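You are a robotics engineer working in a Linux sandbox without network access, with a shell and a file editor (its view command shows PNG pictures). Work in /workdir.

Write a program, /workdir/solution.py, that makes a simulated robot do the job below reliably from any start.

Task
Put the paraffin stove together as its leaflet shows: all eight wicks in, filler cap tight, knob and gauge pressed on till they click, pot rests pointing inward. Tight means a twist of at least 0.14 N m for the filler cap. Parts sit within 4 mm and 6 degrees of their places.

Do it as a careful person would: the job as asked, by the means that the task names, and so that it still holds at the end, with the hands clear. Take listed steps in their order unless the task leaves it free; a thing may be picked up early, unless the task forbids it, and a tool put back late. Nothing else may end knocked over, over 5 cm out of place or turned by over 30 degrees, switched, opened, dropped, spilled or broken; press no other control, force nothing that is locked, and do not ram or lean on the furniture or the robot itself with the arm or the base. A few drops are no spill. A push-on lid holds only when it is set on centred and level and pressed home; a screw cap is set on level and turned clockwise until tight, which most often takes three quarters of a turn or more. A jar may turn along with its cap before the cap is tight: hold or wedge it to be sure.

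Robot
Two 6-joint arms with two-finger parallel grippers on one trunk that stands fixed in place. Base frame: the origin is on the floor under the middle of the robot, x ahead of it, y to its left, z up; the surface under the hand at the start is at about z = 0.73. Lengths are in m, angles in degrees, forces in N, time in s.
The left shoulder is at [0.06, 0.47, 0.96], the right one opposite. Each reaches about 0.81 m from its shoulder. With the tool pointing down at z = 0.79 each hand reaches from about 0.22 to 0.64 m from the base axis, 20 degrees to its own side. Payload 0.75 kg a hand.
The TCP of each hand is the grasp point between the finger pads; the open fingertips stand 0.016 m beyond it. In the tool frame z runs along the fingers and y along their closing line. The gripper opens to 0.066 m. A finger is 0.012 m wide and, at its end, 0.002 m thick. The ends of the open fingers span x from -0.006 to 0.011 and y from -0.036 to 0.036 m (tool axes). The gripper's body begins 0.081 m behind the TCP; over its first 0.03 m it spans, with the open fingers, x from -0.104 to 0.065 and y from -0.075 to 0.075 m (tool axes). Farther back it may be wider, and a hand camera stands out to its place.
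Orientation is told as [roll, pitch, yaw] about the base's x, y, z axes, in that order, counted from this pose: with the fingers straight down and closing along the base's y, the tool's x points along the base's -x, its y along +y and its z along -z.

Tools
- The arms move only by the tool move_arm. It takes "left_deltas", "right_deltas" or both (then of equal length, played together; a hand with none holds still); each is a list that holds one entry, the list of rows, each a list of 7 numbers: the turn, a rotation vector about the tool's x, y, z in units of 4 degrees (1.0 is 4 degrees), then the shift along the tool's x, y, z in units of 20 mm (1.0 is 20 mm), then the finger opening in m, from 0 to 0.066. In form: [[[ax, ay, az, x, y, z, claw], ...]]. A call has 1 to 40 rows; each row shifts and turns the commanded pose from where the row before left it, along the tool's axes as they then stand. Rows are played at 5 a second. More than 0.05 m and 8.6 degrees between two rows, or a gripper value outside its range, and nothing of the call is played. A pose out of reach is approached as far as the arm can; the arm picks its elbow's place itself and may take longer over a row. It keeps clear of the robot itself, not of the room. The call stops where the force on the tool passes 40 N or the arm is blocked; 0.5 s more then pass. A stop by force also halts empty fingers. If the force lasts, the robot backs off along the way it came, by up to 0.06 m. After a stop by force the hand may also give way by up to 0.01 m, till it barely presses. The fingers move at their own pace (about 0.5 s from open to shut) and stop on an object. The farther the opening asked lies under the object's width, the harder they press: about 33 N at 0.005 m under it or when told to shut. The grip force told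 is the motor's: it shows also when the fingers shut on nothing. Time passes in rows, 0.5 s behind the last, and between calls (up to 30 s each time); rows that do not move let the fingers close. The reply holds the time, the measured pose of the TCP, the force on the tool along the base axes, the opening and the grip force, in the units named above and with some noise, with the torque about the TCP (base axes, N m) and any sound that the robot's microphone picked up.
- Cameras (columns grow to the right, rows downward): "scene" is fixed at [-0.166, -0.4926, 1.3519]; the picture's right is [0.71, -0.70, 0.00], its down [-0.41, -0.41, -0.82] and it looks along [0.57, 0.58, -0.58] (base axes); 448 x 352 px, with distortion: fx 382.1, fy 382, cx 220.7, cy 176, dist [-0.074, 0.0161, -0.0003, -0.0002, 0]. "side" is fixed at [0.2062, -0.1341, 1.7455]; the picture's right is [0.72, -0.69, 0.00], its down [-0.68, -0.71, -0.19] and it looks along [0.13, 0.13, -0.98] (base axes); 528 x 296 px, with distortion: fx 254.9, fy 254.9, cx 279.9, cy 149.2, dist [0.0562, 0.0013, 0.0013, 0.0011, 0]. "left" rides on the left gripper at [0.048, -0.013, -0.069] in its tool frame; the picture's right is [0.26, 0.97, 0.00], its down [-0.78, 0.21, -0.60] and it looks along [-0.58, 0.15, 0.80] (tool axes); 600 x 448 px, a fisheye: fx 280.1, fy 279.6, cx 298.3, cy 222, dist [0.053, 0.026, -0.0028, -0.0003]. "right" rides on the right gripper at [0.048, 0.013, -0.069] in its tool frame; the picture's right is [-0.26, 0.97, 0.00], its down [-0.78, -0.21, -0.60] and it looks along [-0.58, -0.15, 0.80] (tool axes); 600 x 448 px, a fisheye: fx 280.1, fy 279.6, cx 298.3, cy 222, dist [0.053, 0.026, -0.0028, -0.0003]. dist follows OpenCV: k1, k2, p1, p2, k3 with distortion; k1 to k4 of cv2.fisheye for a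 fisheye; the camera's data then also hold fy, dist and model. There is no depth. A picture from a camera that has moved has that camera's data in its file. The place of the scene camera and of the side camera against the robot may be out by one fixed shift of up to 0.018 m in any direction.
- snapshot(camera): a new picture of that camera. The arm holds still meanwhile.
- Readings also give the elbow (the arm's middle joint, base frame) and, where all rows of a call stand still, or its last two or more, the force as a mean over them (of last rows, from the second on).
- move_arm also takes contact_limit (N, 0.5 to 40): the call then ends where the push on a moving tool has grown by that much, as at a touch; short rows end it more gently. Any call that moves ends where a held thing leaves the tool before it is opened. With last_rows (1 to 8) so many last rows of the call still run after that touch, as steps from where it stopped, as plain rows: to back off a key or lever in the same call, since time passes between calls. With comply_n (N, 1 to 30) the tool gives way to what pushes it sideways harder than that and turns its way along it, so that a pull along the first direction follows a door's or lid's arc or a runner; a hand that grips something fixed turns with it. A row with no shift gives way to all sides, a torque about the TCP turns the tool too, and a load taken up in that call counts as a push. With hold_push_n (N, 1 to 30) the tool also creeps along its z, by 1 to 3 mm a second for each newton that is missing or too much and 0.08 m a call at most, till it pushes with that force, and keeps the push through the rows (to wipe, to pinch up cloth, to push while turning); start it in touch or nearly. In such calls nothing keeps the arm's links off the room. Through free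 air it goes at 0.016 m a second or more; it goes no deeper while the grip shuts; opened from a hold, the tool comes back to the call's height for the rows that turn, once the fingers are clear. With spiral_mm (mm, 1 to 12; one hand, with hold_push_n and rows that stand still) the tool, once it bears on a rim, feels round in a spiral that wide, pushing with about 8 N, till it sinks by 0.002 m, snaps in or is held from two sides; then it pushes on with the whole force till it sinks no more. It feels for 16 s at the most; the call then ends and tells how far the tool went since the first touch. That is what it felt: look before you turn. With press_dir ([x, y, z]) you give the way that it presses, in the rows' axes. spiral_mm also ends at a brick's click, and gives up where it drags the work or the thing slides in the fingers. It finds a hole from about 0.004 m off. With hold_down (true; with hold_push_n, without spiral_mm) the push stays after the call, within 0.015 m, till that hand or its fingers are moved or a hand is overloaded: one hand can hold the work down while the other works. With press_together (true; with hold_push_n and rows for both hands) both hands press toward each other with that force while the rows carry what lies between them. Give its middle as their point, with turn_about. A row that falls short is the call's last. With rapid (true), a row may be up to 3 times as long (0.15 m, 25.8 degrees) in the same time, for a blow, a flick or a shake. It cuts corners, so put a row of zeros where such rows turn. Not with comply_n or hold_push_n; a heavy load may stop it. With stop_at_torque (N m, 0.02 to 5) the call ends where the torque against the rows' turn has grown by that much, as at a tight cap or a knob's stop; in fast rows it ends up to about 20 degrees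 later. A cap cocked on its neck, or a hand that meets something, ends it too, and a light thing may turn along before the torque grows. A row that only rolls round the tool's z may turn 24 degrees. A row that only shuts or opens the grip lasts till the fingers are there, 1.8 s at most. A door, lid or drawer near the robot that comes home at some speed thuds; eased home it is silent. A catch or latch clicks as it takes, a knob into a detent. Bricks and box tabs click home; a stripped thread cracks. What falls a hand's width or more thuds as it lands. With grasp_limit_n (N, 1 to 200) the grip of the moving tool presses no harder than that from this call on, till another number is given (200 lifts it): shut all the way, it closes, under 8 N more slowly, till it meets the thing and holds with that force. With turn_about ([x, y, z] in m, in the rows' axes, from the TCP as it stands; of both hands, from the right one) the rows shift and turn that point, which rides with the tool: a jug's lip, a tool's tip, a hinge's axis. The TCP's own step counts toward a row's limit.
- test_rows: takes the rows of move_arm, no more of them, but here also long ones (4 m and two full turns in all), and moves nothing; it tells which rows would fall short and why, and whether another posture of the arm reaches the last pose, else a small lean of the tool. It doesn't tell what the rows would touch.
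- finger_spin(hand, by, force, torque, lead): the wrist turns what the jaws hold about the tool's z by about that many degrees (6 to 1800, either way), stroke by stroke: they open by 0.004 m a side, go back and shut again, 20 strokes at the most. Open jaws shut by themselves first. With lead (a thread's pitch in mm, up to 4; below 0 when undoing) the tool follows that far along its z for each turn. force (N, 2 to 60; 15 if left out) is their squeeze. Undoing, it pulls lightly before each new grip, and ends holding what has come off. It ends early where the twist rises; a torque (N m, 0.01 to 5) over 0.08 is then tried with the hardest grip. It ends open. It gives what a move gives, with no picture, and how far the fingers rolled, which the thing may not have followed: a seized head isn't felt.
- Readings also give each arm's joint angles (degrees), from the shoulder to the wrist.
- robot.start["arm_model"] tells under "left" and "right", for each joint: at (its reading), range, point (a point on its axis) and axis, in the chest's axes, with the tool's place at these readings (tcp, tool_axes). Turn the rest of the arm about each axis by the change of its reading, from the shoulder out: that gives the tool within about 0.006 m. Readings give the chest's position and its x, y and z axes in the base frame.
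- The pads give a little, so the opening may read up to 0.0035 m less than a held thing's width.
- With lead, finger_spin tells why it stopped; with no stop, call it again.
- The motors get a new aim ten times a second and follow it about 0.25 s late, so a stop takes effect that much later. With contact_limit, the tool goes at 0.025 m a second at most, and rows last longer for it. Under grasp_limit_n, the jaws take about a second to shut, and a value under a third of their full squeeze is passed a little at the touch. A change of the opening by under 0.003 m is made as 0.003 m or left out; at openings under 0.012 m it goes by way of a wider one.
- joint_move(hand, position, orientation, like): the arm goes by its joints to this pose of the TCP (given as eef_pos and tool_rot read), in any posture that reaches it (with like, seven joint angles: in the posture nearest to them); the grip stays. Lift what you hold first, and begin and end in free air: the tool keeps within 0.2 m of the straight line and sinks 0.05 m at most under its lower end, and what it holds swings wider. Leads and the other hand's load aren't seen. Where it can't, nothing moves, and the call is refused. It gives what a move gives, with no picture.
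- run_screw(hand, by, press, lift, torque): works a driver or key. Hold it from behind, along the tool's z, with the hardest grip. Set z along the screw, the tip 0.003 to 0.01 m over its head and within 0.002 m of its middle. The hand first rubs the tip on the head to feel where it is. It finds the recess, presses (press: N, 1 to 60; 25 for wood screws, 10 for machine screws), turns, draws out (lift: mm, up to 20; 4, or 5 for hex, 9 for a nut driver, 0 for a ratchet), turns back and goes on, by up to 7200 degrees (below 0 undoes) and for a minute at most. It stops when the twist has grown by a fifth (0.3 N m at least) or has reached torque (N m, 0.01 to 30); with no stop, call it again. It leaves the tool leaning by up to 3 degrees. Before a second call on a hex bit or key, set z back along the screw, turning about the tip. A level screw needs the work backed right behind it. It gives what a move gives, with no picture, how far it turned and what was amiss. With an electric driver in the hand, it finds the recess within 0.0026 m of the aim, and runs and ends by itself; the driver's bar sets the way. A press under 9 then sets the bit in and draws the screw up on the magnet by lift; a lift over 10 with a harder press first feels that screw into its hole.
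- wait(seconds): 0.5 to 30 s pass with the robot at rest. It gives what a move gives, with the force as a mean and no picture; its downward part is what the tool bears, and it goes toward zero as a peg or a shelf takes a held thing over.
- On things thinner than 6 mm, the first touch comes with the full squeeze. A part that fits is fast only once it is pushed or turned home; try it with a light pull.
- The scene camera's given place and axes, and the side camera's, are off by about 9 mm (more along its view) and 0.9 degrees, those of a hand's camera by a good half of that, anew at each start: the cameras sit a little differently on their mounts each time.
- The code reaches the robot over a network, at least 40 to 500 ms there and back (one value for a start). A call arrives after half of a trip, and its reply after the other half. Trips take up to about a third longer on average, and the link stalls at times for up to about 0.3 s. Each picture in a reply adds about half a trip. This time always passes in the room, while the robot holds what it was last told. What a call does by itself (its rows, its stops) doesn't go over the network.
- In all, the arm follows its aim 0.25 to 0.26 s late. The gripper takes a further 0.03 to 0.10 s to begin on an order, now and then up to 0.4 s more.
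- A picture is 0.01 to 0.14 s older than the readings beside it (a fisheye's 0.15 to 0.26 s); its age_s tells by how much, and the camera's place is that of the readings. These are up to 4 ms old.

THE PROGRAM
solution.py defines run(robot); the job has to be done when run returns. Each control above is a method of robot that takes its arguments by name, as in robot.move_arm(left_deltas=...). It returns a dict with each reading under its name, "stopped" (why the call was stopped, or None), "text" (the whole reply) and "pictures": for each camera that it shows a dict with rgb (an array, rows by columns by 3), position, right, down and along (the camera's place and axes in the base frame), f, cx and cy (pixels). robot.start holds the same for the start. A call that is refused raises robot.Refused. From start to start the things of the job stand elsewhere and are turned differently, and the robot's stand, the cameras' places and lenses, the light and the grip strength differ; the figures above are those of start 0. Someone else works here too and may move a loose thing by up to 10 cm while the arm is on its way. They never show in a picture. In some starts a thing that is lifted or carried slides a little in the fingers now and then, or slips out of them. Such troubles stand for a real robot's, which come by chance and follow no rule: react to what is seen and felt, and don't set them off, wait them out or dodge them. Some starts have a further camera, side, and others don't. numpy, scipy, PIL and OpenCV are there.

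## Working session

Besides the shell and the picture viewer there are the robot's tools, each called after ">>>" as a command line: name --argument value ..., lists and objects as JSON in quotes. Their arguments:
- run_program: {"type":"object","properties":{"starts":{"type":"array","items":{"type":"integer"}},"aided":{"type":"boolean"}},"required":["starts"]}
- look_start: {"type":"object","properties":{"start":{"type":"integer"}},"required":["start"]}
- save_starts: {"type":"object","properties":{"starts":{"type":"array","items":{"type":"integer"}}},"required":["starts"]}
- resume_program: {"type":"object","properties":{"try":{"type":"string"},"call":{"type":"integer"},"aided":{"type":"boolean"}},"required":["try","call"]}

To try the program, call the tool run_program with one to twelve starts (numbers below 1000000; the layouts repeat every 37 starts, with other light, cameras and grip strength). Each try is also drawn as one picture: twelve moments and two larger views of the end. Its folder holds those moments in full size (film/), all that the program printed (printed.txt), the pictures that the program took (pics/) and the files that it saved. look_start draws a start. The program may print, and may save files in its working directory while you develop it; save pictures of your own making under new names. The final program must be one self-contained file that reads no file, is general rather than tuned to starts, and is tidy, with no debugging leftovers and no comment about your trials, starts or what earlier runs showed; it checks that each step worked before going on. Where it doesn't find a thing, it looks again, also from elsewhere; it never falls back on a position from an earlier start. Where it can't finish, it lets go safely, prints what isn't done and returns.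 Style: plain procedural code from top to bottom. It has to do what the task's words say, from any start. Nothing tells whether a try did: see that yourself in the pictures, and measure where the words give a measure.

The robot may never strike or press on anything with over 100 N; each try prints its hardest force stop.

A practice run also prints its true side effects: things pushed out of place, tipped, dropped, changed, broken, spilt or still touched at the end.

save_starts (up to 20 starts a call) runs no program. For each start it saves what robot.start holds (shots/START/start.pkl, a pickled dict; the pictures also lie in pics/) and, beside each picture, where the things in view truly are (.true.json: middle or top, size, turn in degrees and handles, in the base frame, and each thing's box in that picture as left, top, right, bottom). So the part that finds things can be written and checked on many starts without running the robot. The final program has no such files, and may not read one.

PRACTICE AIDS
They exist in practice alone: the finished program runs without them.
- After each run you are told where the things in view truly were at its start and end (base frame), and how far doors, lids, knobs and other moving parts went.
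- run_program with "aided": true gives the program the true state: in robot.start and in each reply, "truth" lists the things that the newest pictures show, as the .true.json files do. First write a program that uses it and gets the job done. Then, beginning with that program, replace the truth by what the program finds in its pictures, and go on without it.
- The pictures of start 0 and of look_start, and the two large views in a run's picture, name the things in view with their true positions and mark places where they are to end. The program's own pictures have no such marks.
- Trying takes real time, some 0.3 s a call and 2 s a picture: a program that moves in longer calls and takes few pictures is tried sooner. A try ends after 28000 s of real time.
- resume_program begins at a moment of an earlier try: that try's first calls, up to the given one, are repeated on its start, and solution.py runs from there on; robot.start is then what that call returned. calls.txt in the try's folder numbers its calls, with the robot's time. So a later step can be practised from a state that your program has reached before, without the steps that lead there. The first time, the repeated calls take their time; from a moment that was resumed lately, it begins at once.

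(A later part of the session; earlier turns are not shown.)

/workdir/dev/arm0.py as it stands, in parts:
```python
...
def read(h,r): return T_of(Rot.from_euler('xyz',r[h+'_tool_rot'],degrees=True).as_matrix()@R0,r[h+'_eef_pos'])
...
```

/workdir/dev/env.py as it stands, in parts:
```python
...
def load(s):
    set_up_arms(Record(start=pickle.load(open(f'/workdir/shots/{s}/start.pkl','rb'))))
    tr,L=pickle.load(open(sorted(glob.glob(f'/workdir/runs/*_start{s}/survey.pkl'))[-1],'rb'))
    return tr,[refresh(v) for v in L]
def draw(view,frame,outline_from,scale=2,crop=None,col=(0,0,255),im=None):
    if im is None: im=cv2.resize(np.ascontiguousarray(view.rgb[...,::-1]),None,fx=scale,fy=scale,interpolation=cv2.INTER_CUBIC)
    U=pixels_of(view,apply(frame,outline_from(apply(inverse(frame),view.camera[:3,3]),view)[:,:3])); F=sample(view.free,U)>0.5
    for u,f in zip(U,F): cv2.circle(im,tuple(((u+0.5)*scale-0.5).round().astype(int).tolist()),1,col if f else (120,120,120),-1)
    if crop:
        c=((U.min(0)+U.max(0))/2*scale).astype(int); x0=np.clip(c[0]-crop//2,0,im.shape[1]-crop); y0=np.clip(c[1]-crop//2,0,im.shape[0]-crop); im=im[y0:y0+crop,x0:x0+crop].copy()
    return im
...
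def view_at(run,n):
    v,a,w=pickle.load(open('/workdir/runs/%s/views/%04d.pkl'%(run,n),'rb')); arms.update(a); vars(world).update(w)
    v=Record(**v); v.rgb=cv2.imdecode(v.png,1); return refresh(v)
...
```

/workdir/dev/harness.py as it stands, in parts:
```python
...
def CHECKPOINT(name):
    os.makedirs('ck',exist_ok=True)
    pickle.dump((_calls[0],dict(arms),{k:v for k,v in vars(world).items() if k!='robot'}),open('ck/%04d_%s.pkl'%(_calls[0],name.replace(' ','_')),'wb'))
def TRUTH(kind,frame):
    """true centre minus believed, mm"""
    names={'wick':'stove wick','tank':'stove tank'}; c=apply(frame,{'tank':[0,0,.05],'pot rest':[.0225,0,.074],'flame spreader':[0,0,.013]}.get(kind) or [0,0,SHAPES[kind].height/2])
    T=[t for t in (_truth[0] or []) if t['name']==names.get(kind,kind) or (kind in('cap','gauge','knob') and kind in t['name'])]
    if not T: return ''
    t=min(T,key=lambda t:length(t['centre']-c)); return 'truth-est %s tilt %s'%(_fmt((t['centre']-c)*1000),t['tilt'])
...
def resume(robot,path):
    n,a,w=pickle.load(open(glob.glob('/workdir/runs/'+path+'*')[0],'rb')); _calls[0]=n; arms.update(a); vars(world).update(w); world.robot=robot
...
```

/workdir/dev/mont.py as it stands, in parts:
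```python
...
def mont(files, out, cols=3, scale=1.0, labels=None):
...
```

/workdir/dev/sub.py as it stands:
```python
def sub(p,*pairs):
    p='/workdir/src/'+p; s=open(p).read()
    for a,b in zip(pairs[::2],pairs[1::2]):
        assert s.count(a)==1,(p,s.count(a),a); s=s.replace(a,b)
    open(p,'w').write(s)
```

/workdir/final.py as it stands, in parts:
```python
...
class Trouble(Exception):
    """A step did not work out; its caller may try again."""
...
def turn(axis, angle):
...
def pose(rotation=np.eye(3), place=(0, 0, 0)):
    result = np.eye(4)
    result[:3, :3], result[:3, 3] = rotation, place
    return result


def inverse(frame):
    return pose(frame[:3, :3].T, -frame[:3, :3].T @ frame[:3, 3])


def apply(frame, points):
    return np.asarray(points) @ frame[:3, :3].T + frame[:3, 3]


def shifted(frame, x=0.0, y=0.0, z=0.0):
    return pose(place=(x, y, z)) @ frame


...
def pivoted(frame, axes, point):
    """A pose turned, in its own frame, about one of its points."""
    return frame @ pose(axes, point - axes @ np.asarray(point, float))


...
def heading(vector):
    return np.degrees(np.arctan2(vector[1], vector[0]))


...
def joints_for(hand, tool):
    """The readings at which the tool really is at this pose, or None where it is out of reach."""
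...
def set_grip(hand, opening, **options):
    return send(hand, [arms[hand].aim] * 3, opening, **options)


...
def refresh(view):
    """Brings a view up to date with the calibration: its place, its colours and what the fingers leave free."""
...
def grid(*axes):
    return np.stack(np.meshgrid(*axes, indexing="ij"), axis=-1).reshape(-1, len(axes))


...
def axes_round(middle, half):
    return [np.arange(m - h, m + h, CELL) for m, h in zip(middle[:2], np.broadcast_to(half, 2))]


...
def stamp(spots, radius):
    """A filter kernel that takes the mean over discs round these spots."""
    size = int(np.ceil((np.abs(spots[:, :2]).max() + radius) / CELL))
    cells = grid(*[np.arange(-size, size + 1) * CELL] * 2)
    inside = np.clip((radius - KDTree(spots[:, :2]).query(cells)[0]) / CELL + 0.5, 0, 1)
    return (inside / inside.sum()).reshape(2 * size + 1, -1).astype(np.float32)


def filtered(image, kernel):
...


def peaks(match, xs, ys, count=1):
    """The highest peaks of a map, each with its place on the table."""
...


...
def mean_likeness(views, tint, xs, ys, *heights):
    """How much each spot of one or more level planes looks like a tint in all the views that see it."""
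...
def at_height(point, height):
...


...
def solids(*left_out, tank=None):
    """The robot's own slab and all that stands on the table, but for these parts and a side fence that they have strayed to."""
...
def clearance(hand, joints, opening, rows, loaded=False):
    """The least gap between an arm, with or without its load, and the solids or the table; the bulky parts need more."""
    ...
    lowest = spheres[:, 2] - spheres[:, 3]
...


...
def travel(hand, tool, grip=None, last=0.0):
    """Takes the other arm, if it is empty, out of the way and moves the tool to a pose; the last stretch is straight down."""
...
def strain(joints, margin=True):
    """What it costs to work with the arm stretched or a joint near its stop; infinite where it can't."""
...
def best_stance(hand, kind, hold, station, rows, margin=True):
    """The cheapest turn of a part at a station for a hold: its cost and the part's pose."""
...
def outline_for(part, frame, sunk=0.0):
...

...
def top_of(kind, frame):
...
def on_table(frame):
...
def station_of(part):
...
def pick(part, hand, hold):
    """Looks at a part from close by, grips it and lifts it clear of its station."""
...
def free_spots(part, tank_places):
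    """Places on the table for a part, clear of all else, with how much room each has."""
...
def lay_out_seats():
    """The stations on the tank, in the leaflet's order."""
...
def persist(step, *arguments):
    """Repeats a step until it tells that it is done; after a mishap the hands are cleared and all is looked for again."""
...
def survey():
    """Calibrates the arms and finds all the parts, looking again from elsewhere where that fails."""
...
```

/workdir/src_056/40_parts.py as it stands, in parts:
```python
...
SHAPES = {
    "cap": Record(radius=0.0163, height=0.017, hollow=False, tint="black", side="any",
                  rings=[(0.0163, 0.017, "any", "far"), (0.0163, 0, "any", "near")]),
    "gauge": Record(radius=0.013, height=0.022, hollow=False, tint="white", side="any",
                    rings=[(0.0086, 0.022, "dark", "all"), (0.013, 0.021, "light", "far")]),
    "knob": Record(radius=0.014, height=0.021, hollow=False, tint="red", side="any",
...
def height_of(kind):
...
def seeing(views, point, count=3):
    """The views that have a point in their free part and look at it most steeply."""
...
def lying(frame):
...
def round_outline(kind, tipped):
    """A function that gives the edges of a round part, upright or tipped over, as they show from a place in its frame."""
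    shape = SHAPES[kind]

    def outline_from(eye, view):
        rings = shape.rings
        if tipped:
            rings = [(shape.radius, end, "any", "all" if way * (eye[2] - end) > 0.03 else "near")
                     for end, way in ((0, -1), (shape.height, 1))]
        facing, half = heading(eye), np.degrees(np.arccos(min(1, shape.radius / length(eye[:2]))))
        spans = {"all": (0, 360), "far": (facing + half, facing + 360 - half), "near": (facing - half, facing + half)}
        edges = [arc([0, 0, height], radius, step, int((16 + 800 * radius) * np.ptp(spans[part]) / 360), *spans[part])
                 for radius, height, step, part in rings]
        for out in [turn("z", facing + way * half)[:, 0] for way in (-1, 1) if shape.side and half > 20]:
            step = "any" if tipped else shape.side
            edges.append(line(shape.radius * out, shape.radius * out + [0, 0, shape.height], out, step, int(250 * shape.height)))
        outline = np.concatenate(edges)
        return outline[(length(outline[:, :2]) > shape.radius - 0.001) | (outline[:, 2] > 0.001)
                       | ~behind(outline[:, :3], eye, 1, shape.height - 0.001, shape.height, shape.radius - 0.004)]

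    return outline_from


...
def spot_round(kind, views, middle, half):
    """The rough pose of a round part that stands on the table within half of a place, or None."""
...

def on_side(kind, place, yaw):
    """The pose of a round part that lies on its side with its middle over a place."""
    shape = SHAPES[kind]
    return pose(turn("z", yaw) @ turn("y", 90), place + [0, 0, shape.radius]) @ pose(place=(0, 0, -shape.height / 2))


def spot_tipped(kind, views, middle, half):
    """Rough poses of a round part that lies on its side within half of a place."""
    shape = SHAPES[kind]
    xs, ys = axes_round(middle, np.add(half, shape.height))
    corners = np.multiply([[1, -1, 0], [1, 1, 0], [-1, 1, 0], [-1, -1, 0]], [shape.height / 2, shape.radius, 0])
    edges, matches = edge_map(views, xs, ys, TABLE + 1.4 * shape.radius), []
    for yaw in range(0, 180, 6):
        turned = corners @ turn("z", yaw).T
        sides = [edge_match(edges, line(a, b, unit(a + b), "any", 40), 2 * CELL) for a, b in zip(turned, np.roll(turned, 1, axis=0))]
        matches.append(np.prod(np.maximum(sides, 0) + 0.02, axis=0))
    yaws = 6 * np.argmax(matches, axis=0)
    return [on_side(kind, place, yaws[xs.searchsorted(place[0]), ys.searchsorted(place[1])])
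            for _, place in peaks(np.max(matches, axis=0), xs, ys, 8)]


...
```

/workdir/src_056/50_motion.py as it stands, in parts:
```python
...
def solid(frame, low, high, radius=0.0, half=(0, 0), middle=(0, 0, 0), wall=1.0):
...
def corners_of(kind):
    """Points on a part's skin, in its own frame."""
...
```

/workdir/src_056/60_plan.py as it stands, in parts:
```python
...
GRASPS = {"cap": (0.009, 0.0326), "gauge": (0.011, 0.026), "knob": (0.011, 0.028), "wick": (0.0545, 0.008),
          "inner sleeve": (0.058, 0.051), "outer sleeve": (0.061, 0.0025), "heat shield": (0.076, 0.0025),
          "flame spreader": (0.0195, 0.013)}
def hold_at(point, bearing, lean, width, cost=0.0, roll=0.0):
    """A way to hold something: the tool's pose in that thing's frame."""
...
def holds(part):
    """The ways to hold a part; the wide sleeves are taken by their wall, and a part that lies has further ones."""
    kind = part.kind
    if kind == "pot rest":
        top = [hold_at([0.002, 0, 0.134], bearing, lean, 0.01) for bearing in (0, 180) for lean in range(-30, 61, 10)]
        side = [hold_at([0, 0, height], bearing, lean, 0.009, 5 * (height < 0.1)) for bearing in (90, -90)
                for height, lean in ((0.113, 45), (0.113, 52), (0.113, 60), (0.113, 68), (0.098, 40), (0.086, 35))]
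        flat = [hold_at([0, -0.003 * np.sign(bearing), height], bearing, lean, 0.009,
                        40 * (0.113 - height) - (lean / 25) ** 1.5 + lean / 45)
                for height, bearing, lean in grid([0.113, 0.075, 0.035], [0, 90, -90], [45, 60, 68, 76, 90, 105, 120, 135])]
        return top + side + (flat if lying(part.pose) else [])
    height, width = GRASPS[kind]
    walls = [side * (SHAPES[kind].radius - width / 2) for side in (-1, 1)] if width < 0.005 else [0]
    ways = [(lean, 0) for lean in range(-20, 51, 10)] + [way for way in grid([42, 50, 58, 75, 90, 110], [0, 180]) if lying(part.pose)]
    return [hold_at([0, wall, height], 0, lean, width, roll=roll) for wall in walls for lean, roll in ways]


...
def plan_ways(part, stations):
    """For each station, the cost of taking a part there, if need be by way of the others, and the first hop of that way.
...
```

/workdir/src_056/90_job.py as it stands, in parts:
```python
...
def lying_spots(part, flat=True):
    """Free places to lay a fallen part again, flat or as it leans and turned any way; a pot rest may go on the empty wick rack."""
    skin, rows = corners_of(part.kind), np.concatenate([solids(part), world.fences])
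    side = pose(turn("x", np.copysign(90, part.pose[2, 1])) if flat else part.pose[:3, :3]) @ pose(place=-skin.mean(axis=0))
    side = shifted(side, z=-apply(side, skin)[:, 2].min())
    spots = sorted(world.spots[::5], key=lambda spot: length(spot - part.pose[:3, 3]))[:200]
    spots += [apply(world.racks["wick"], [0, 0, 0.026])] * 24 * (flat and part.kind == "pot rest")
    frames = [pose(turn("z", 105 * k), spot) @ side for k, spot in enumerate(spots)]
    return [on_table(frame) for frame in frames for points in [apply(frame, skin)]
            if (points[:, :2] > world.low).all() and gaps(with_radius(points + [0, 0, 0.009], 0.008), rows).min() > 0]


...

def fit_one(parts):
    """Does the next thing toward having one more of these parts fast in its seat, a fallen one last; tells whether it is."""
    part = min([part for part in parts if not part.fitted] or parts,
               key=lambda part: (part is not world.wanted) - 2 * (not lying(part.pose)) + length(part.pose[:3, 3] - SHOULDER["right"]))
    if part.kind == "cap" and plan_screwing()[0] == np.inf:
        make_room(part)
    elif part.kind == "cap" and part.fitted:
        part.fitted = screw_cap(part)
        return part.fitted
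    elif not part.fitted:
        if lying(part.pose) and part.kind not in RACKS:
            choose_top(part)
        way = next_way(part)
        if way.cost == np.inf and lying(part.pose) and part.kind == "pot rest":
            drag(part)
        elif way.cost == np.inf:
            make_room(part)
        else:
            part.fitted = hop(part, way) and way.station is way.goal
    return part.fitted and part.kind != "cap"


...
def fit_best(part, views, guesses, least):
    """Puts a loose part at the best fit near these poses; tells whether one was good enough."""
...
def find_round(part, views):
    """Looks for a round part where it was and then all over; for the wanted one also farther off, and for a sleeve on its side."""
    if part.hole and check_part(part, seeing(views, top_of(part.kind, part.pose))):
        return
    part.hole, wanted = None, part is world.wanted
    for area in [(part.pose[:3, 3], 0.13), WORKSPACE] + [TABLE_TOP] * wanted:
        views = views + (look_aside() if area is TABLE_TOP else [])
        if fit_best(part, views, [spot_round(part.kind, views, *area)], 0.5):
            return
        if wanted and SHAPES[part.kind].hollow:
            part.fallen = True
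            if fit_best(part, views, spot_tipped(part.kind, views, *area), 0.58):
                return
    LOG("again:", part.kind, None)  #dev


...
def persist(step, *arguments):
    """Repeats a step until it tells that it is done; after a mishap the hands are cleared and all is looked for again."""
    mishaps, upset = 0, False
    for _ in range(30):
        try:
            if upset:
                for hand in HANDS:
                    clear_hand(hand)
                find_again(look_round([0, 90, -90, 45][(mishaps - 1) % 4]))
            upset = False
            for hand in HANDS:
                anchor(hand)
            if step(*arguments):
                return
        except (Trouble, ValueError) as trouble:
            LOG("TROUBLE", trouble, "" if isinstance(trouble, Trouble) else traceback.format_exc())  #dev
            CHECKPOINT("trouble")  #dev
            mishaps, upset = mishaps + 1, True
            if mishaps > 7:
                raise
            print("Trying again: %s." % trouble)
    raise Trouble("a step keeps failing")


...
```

View /workdir/v/m.jpg

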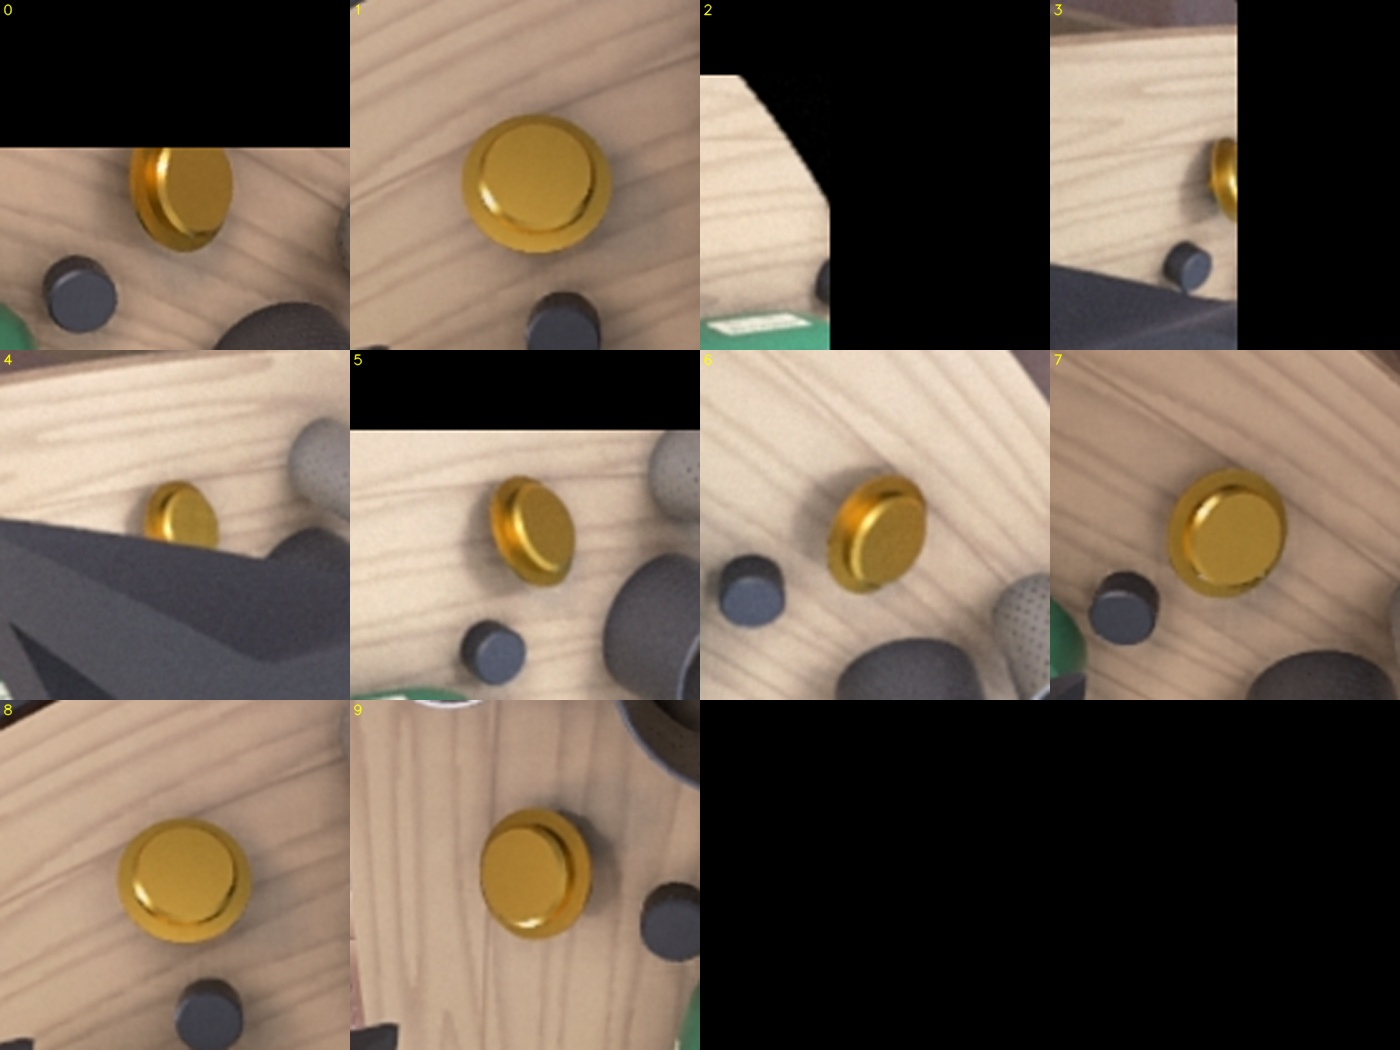

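```bash
cd /workdir; python3 - <<'E'
import glob,re,collections
c=collections.Counter(); hops=collections.Counter()
for f in sorted(glob.glob('runs/0[345]*/log.txt')):
    if int(f.split('start')[1].split('/')[0].split('_')[0])>=1000: continue
    last=None
    for l in open(f):
        m=re.match(r'\s*\d+ hop (.*?) (left|right) cost',l)
        if m: last=m.group(1); hops[last]+=1
        if '!!' in l and 'left the tool' in l: c[last]+=1
print(c); print(hops)
E
for r in runs/052_start101[2-7]; do echo $r; grep -A12 "DROP flame" $r/log.txt | grep -E "DROP|TROUBLE" | cut -c1-120; grep "again: flame" $r/log.txt | tail -2 | cut -c1-150; done
```

```text
Counter({'pot rest': 11, 'heat shield': 6, 'inner sleeve': 5, 'flame spreader': 3, 'outer sleeve': 1})
Counter({'wick': 827, 'pot rest': 643, 'knob': 214, 'cap': 207, 'flame spreader': 199, 'gauge': 195, 'inner sleeve': 151, 'outer sleeve': 146, 'heat shield': 144})
runs/052_start1012
 213 DROP flame spreader 5
 215 TROUBLE the left arm was stopped: dropped
 249 again: flame spreader [0.324 0.203 0.728] [-0.009 -0.03   1.   ] [np.float64(0.87)]
runs/052_start1013
  65 DROP flame spreader 3
  67 TROUBLE the left arm was stopped: dropped
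 101 again: flame spreader [0.344 0.193 0.729] [-0.005 -0.021  1.   ] [np.float64(0.94)]
runs/052_start1014
 104 DROP flame spreader 5
 106 TROUBLE the left arm was stopped: dropped
  95 again: flame spreader [0.376 0.192 0.729] [-0. -0.  1.] [np.float64(1.0)]
 156 again: flame spreader [0.378 0.231 0.728] [0.002 0.003 1.   ] [np.float64(0.92)]
runs/052_start1015
  96 DROP flame spreader 5
  98 TROUBLE the left arm was stopped: dropped
 132 again: flame spreader [0.341 0.222 0.729] [ 0.01  -0.017  1.   ] [np.float64(1.0)]
runs/052_start1016
 351 DROP flame spreader 5
 353 TROUBLE the left arm was stopped: dropped
 387 again: flame spreader [0.353 0.2   0.728] [ 0.007 -0.011  1.   ] [np.float64(1.0)]
runs/052_start1017
 409 DROP flame spreader 6
 411 TROUBLE the left arm was stopped: dropped
 445 again: flame spreader [0.388 0.25  0.728] [ 0.001 -0.018  1.   ] [np.float64(0.99)]
```

```bash
cd /workdir/dev; python3 - <<'E'
from sub import sub
sub('40_parts.py',
'''        rings = shape.rings
        if tipped:
''','''        rings = shape.rings
        if tipped and shape.side:
''',
'''def on_side(kind, place, yaw):
    """The pose of a round part that lies on its side with its middle over a place."""
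    shape = SHAPES[kind]
    return pose(turn("z", yaw) @ turn("y", 90), place + [0, 0, shape.radius]) @ pose(place=(0, 0, -shape.height / 2))
''','''def laid(kind, axes, place):
    """The pose of a part that lies, turned to these axes, with its middle over a place."""
    skin = corners_of(kind) @ axes.T
    return pose(axes, place - at_height(skin.mean(axis=0), skin[:, 2].min()))


def spot_upturned(views, middle, half):
    """Rough poses of the flame spreader, should it lie on its knob and rim within half of a place."""
    xs, ys = axes_round(middle, np.add(half, 0.03))
    _, place = peaks(filtered(mean_likeness(views, "brass", xs, ys, TABLE + 0.02), stamp(np.zeros((1, 3)), 0.025)), xs, ys)[0]
    return [laid("flame spreader", turn("z", yaw) @ turn("y", 147), place) for yaw in range(0, 360, 30)]
''',
'''    return [on_side(kind, place, yaws[xs.searchsorted(place[0]), ys.searchsorted(place[1])])
''','''    return [laid(kind, turn("z", yaws[xs.searchsorted(place[0]), ys.searchsorted(place[1])]) @ turn("y", 90), place)
''')
sub('50_motion.py',
'''    shape = SHAPES[kind]
    if lying(frame):
''','''    shape = SHAPES[kind]
    if kind == "flame spreader" and lying(frame):
        return [solid(frame, -0.001, 0.001, 0.001, middle=point) for point in arc([0, 0, shape.height], shape.radius, "any", 24)[:, :3]]
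    if lying(frame):
''')
sub('60_plan.py',
'''    height, width = GRASPS[kind]
''','''    if kind == "flame spreader" and lying(part.pose):
        return ([hold_at([-0.015, 0, 0.006], 0, 90, 0.0115, roll=roll) for roll in (-90, 90)]
                + [hold_at([0, 0, 0.003], 0, lean, 0.042, -(lean / 25) ** 1.5, roll) for lean, roll in grid([160, 180], [0, 180])])
    height, width = GRASPS[kind]
''',
'''"""The ways to hold a part; the wide sleeves are taken by their wall, and a part that lies has further ones."""''',
'''"""The ways to hold a part; the wide sleeves are taken by their wall, and a part that lies has other ones, too."""''')
sub('90_job.py',
'''    side = pose(turn("x", np.copysign(90, part.pose[2, 1])) if flat else part.pose[:3, :3]) @ pose(place=-skin.mean(axis=0))
    side = shifted(side, z=-apply(side, skin)[:, 2].min())
''','''    side = turn("x", np.copysign(90, part.pose[2, 1])) if flat and part.kind != "flame spreader" else part.pose[:3, :3]
''',
'''    frames = [pose(turn("z", 105 * k), spot) @ side for k, spot in enumerate(spots)]
''','''    frames = [laid(part.kind, turn("z", 105 * k) @ side, spot) for k, spot in enumerate(spots)]
''',
'''def fit_one(parts):
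''','''def turn_over(part):
    """Works toward righting the flame spreader: pinched at its rim, it is leant down knob upward and sinks onto its foot."""
    spots = lying_spots(part)
    goals = [on_table(pivoted(spot.pose, turn("x", 180), [0, 0, 0.0075])) for spot in [station_of(part)] + spots]
    way = min(plan_ways(part, goals + spots)[:len(goals)], key=lambda way: way.cost)
    if way.cost == np.inf:
        raise Trouble("no hand gets at the upturned flame spreader")
    hop(part, way)
    find_round(part, look_round(0))


def fit_one(parts):
''',
'''    """Looks for a round part where it was and then all over; for the wanted one also farther off, and for a sleeve on its side."""
''','''    """Looks for a round part where it was and then all over; for the wanted one also farther off, on its side or upturned."""
''',
'''        if fit_best(part, views, [spot_round(part.kind, views, *area)], 0.5):
            return
''','''        guesses = [spot_round(part.kind, views, *area)]
        if wanted and part.kind == "flame spreader":
            part.fallen, guesses = True, guesses + spot_upturned(views, *area)
        if fit_best(part, views, guesses, 0.5):
            # Only its disc shows; one that slopes has the knob under it.
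            if part.kind == "flame spreader" and (abs(part.pose[2, 2]) < 0.95) == (part.pose[2, 2] > 0):
                part.pose = pivoted(part.pose, turn("x", 180), [0, 0, height_of(part.kind)])
            return
''',
'''            if step(*arguments):
                return
''','''            if world.wanted and world.wanted.kind == "flame spreader" and lying(world.wanted.pose):
                turn_over(world.wanted)
            elif step(*arguments):
                return
''')
E
grep -n "def at_height" -A4 ../src/*.py
cat > t49.py <<'E'
exec(open('/workdir/dev/env.py').read())
import os
def LOG(*a): print(*a)
run='060_start200'
ns=[int(f[:4]) for f in sorted(os.listdir('/workdir/runs/%s/views'%run))]
V=[view_at(run,n) for n in ns if 58<=n<=86]
n,a,w=pickle.load(open('/workdir/runs/%s/ck/0086_looked.pkl'%run,'rb')); arms.update(a); vars(world).update(w)
part=world.wanted
_l=LOG
def LOG(*a):
    if a[0].startswith('again'): print(*a)
t=time.time(); find_round(part,V); print(time.time()-t, np.degrees(np.arccos(part.pose[2,2])), heading(part.pose[:,2]), apply(part.pose,[0,0,.013])*1000)
ims=[draw(v,part.pose,outline_for(part,part.pose),3,400) for v in seeing(V,top_of(part.kind,part.pose),6)]
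mont(ims,'/workdir/v/m.jpg',3)
def hop(part,way): print('hop',way.hand,way.number,way.cost,way.station.pose[:3,3],way.station.pose[:3,2],way.goal.pose[:3,3],way.goal.pose[:3,2])
def look_round(r): return V
t=time.time(); turn_over(part); print(time.time()-t)
E
python3 t49.py
```

```text
../src/30_calib.py:13:def at_height(point, height):
../src/30_calib.py-14-    return np.array([point[0], point[1], height])
../src/30_calib.py-15-
../src/30_calib.py-16-
../src/30_calib.py-17-def behind(points, eye, radius, bottom, top, bore=0.0):
again: flame spreader [0.43 0.19 0.74] [-0.45  0.26  0.85] [np.float64(0.86), np.float64(0.83), np.float64(0.83), np.float64(0.83), np.float64(0.83), np.float64(0.82), np.float64(0.8), np.float64(0.81), np.float64(0.81), np.float64(0.8), np.float64(0.8), np.float64(0.82), np.float64(0.83)]
7.56290078163147 148.65192443371632 -30.098101677175404 [426.98 196.33 744.2 ]
hop left 2 16.263651369891537 [0.39 0.39 0.75] [-0.37 -0.37 -0.85] [0.39 0.04 0.74] [-0.26 -0.45  0.85]
again: flame spreader [0.42 0.2  0.76] [ 0.45 -0.25 -0.86] [np.float64(0.86), np.float64(0.83), np.float64(0.87), np.float64(0.88), np.float64(0.83), np.float64(0.82), np.float64(0.8), np.float64(0.82), np.float64(0.81), np.float64(0.8), np.float64(0.8), np.float64(0.82), np.float64(0.82)]
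14.166998863220215
```

View /workdir/v/m.jpg

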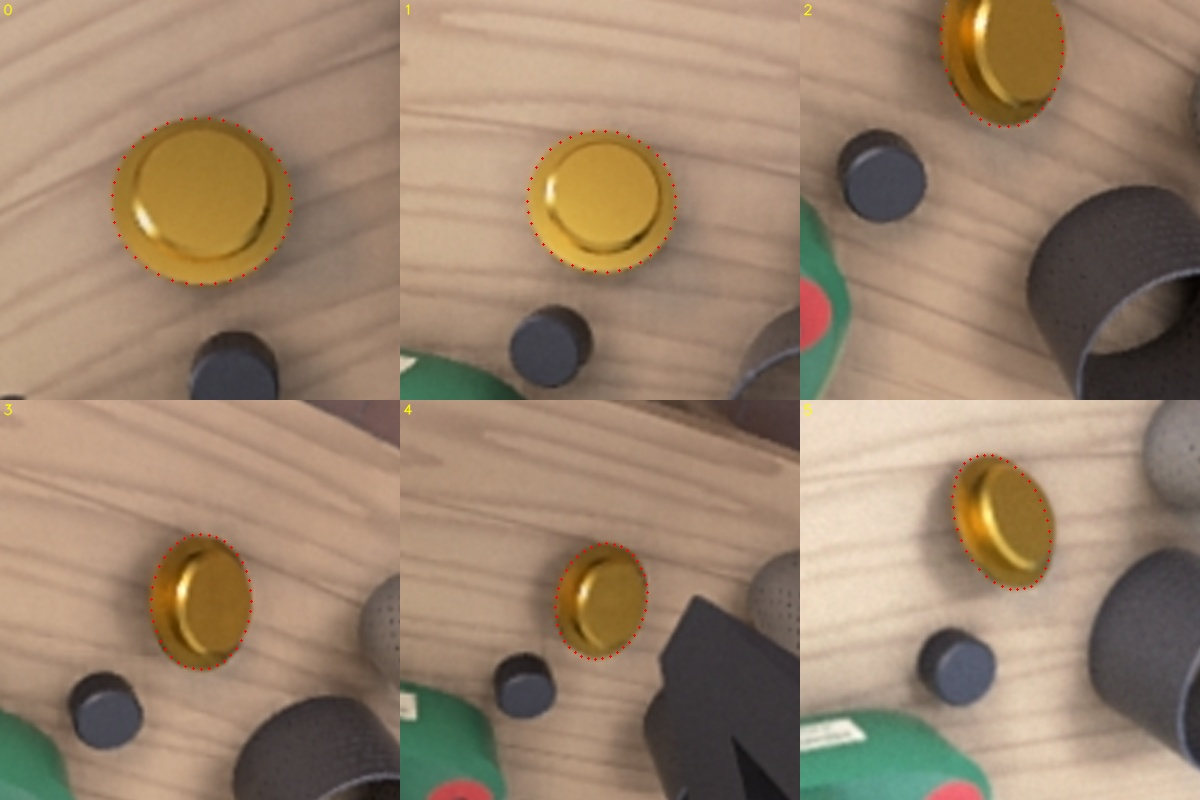

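```bash
cd /workdir; sed -i 's/for yaw in range(0, 360, 30)\]$/for yaw in range(0, 360, 60)]/' src/40_parts.py; grep -n "range(0, 360, 60)" src/*.py; tail -12 runs/060_start200/calls.txt; head -3 runs/060_start200/calls.txt; cat > dev/main.py <<'E'
def main(robot):
    resume(robot,'060_start200/ck/0086')
    part=world.wanted
    V=[]
    for f in sorted(glob.glob('/workdir/runs/060_start200/views/*.pkl')):
        if 58<=int(f[-8:-4])<=86:
            v=Record(**pickle.load(open(f,'rb'))[0]); v.rgb=cv2.imdecode(v.png,1); V.append(refresh(v))
    find_round(part,V)
    def step():
        LOG('DONE',part.pose[:3,3],part.pose[:3,2],TRUTH(part.kind,part.pose)); return True
    persist(step); CHECKPOINT('righted')
E
```

```text
src/40_parts.py:115:    return [laid("flame spreader", turn("z", yaw) @ turn("y", 147), place) for yaw in range(0, 360, 60)]
225 527.5 s snapshot
226 530.3 s move_arm
227 530.8 s snapshot
228 535.0 s move_arm
229 535.5 s snapshot
230 541.3 s move_arm
231 545.4 s move_arm
232 545.9 s snapshot
233 550.2 s move_arm
234 550.7 s snapshot
235 554.8 s move_arm
236 555.3 s snapshot
1 1.0 s joint_move
2 2.2 s joint_move
3 5.8 s move_arm
```

>>> resume_program --try "060_start200" --call 229 --aided true

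```text
start 200: the program ran to its end; ended at 824 s after 111 calls; force stops 0; side effects: none; picture: runs/061_start200/film.png
truly, at the start (base frame, m): stove tank middle [0.605, 0.085, 0.78], turned -90.0 degrees; stove wick middle [0.437, -0.101, 0.767], turned -8.0 degrees; stove wick middle [0.473, -0.106, 0.767], turned -8.0 degrees; stove wick middle [0.432, -0.136, 0.767], turned -8.0 degrees; stove wick middle [0.468, -0.142, 0.767], turned -8.0 degrees; stove wick middle [0.427, -0.172, 0.767], turned -8.0 degrees; stove wick middle [0.462, -0.177, 0.767], turned -8.0 degrees; stove wick middle [0.422, -0.208, 0.767], turned -8.0 degrees; stove wick middle [0.457, -0.213, 0.767], turned -8.0 degrees; inner sleeve middle [0.397, 0.303, 0.767], turned 17.0 degrees; outer sleeve middle [0.489, 0.304, 0.764], turned 90.0 degrees; heat shield middle [0.742, 0.376, 0.774], turned -53.0 degrees; flame spreader middle [0.408, 0.097, 0.743], turned -73.0 degrees; pot rest middle [0.536, -0.096, 0.819], turned -84.0 degrees; pot rest middle [0.577, -0.092, 0.819], turned -84.0 degrees; pot rest middle [0.619, -0.088, 0.819], turned -84.0 degrees
truly, at the end (base frame, m): stove tank middle [0.605, 0.085, 0.78], turned -90.0 degrees; stove wick middle [0.437, -0.101, 0.767], turned -8.0 degrees; stove wick middle [0.473, -0.106, 0.767], turned -8.0 degrees; inner sleeve middle [0.397, 0.303, 0.767], turned 17.0 degrees; outer sleeve middle [0.489, 0.304, 0.764], turned 90.0 degrees; heat shield middle [0.742, 0.376, 0.774], turned -53.0 degrees; flame spreader middle [0.62, 0.33, 0.743], turned -52.0 degrees; pot rest middle [0.536, -0.096, 0.819], turned -84.0 degrees; pot rest middle [0.577, -0.092, 0.819], turned -84.0 degrees;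 pot rest middle [0.619, -0.088, 0.819], turned -84.0 degrees; pot rest middle [0.661, -0.084, 0.819], turned -84.0 degrees; filler cap middle [0.489, 0.179, 0.74], turned 6.0 degrees; wick knob middle [0.362, -0.149, 0.741], turned 26.0 degrees; fuel gauge middle [0.387, -0.048, 0.741], turned 178.0 degrees; pot rest holder middle [0.598, -0.09, 0.753], turned -84.0 degrees; wick block middle [0.447, -0.157, 0.744], turned -98.0 degrees
calls 197 clock 824.2 cpu 35
```

```bash
cd /workdir; grep -v "part flame spreader\|settle\|part inner\|part outer" runs/061_start200/log.txt | cut -c1-220
```

```text
  86 again: flame spreader [0.431 0.194 0.736] [-0.45   0.261  0.854] [np.float64(0.86), np.float64(0.83), np.float64(0.83), np.float64(0.82), np.float64(0.81), np.float64(0.8), np.float64(0.82)]
  87    anchor left [ 0.043 -0.072  0.046  0.     0.025  0.043]
  88    anchor right [ 0.037  0.358  0.042 -0.023  0.099  0.042]
  88 hop flame spreader left cost 16.3 [0.    0.    0.003] lean 160 from [0.421 0.2  ] to [0.385 0.387] goal [0.385 0.039]
  95    route 2 legs 3 tried cost 0.30
  99    at grasp [-0.274  0.076 -0.325  0.784  0.81   0.349]
 100    width 0.0430
 101    lifted, width 0.0430
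 101    route 2 legs 19 tried cost 0.37
 105    load flame spreader 1.00/30 [-0.2 -2.7  0.1 -0.3  0.3 -1.1] truth-est [-3.7 -3.6 -0.9] tilt 150
 107       step [ 0.6 -1.1  2.6] [-4.2  1.   1.3]
 108       step [ 0.4 -1.   1.2] [-3.8  0.8  4.1]
 109       step [ 0.5 -1.   1.2] [-3.6  0.8  6.9]
 109    lowered in 2 [ 0.5 -1.   1.2] mouth 0.0 [-3.6  0.8  6.9]
 141 again: flame spreader [0.387 0.384 0.756] [-0.409 -0.303 -0.861] [np.float64(0.72), np.float64(0.56), np.float64(0.58), np.float64(0.71), np.float64(0.73), np.float64(0.78), np.float64(0.76)]
 142    anchor left [-0.017 -0.025  0.016 -0.     0.01  -0.017]
 143    anchor right [-0.022  0.437  0.127  0.081  0.041 -0.144]
 143 hop flame spreader left cost 11.6 [-0.015  0.     0.006] lean 90 from [0.387 0.384] to [0.62  0.338] goal [0.62  0.338]
 150    route 2 legs 3 tried cost 0.32
 154    at grasp [-0.011 -0.09  -0.386 -0.87   0.311  0.392]
 155    width 0.0108
 156    lifted, width 0.0108
 156    route 2 legs 376 tried cost 0.52
 160    load flame spreader 0.50/11 [ 0.8  1.5 -0.2 -0.2 -0.  -2.2] truth-est [-1.6 -4.5  1.4] tilt 33
 162       step [-0.6  0.6  1.2] [-3.  -0.9  1.9]
 163       step [-0.272 -0.185 -0.118] [-3.8  0.3  2.5]
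 163    lowered in 1 [-0.272 -0.185 -0.118] mouth 0.0 [-3.8  0.3  2.5]
 166    route 2 legs 3 tried cost 0.29
 195 again: flame spreader [0.623 0.333 0.728] [-0.023 -0.007  1.   ] [np.float64(1.0), np.float64(0.99), np.float64(1.0), np.float64(1.0), np.float64(1.0), np.float64(1.0), np.float64(1.0)]
 196    anchor left [-0.005 -0.041  0.026 -0.002  0.017 -0.105]
 197    anchor right [ 0.01   0.495 -0.037  0.078  0.145 -0.12 ]
 197 DONE [0.623 0.333 0.728] [-0.023 -0.007  1.   ] truth-est [-3.  -2.6  2.1] tilt 0
```

View /workdir/runs/061_start200/film.png

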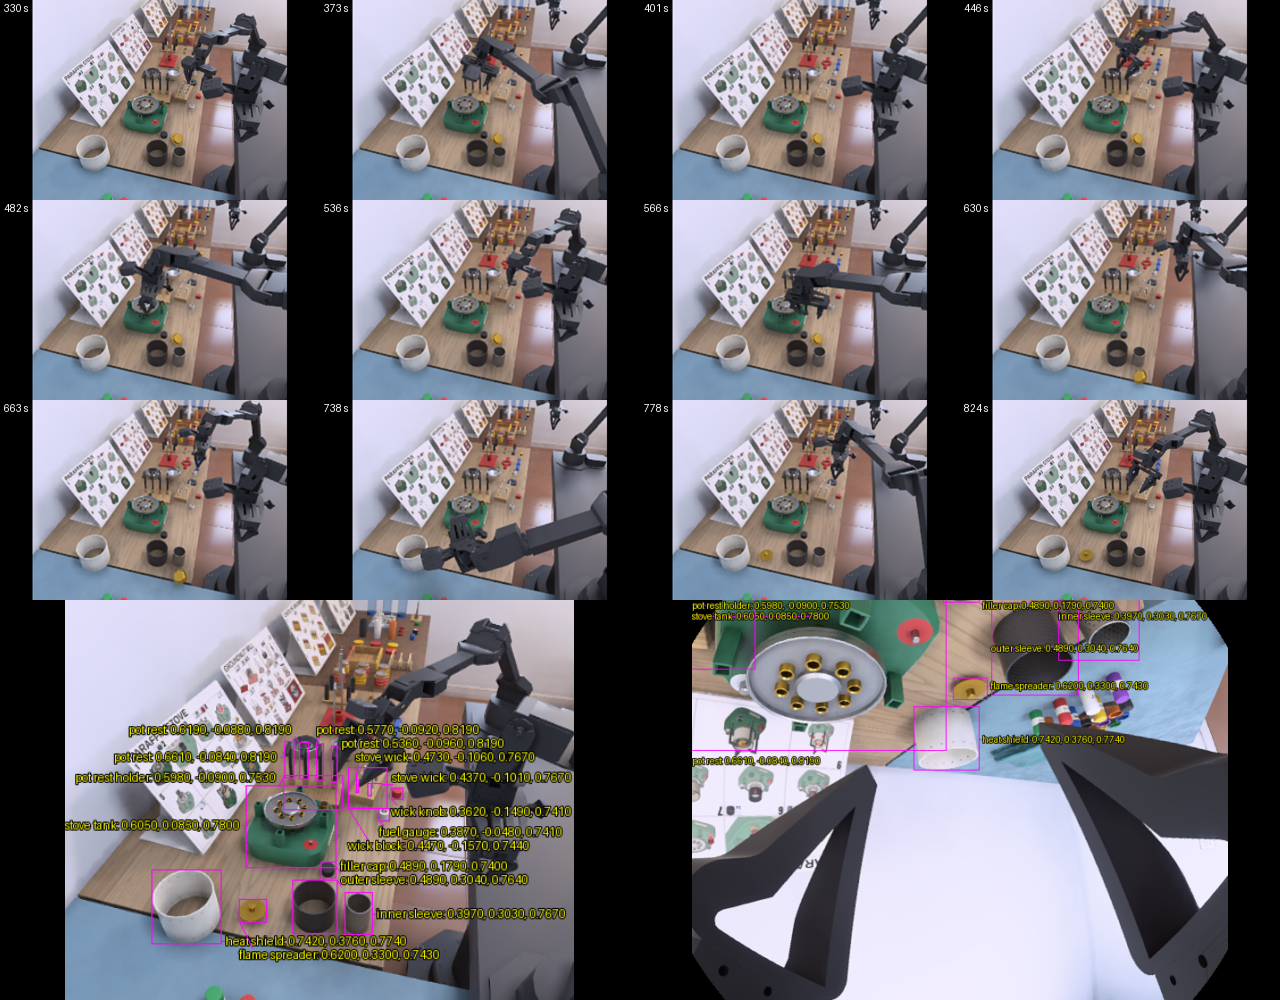

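```bash
cd /workdir; cat > dev/main_flip.py <<'E'
# practice only: dumps the spreader upside down, on the crowded table and again before it is fitted
_rng=np.random.default_rng(START)
def dump(part):
    rows=solids(part); opts=[]
    for hand in HANDS:
        for lean in (50,40,30):
            hold=hold_at([0,0,0.0195],0,lean,0.013)
            opts.append((best_stance(hand,part.kind,hold,station_of(part),rows)[0]+(50-lean),hand,hold))
    cost,hand,hold=min(opts,key=lambda o:o[0])
    if cost==np.inf: LOG('NO DUMP hold'); return
    world.wanted=part; pick(part,hand,hold); arm=arms[hand]
    spots,room=free_spots(part,world.tank[None,:2,3]); spots=spots[room>0.02]
    for k in range(6000):
        frame=pose(turn('z',_rng.uniform(0,360))@turn('y',_rng.uniform(120,140)),[*spots[_rng.integers(len(spots))],TABLE+0.05+k*2e-5])
        tool=frame@inverse(arm.held); j=joints_for(hand,tool)
        if strain(j)<8 and clearance(hand,j,OPEN,solids(),True)>0.008:
            try: travel(hand,tool)
            except Trouble: continue
            set_grip(hand,OPEN); LOG('DUMP',frame[:3,3],frame[:3,2]); raise Trouble('dumped')
    raise Trouble('NO DUMP pose')
def once(part):
    done=[False]
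    def step():
        if not done[0]: done[0]=True; dump(part)
        LOG('DONE',part.pose[:3,3],part.pose[:3,2]); return True
    persist(step)
def assemble():
    survey(); lay_out_seats(); CHECKPOINT("surveyed")
    part=[p for p in world.parts if p.kind=='flame spreader'][0]
    once(part); persist(bring_tank)
    for seat in world.seats:
        if seat.kind=='flame spreader': CHECKPOINT('dump2'); once(part)
        if seat.kind in('inner sleeve','outer sleeve','heat shield','flame spreader'):
            CHECKPOINT(seat.kind); persist(fit_one,[p for p in world.parts if p.kind==seat.kind])
def main(robot): _run(robot)
E
cp dev/main_flip.py dev/main.py
```

```text
(no output)
```

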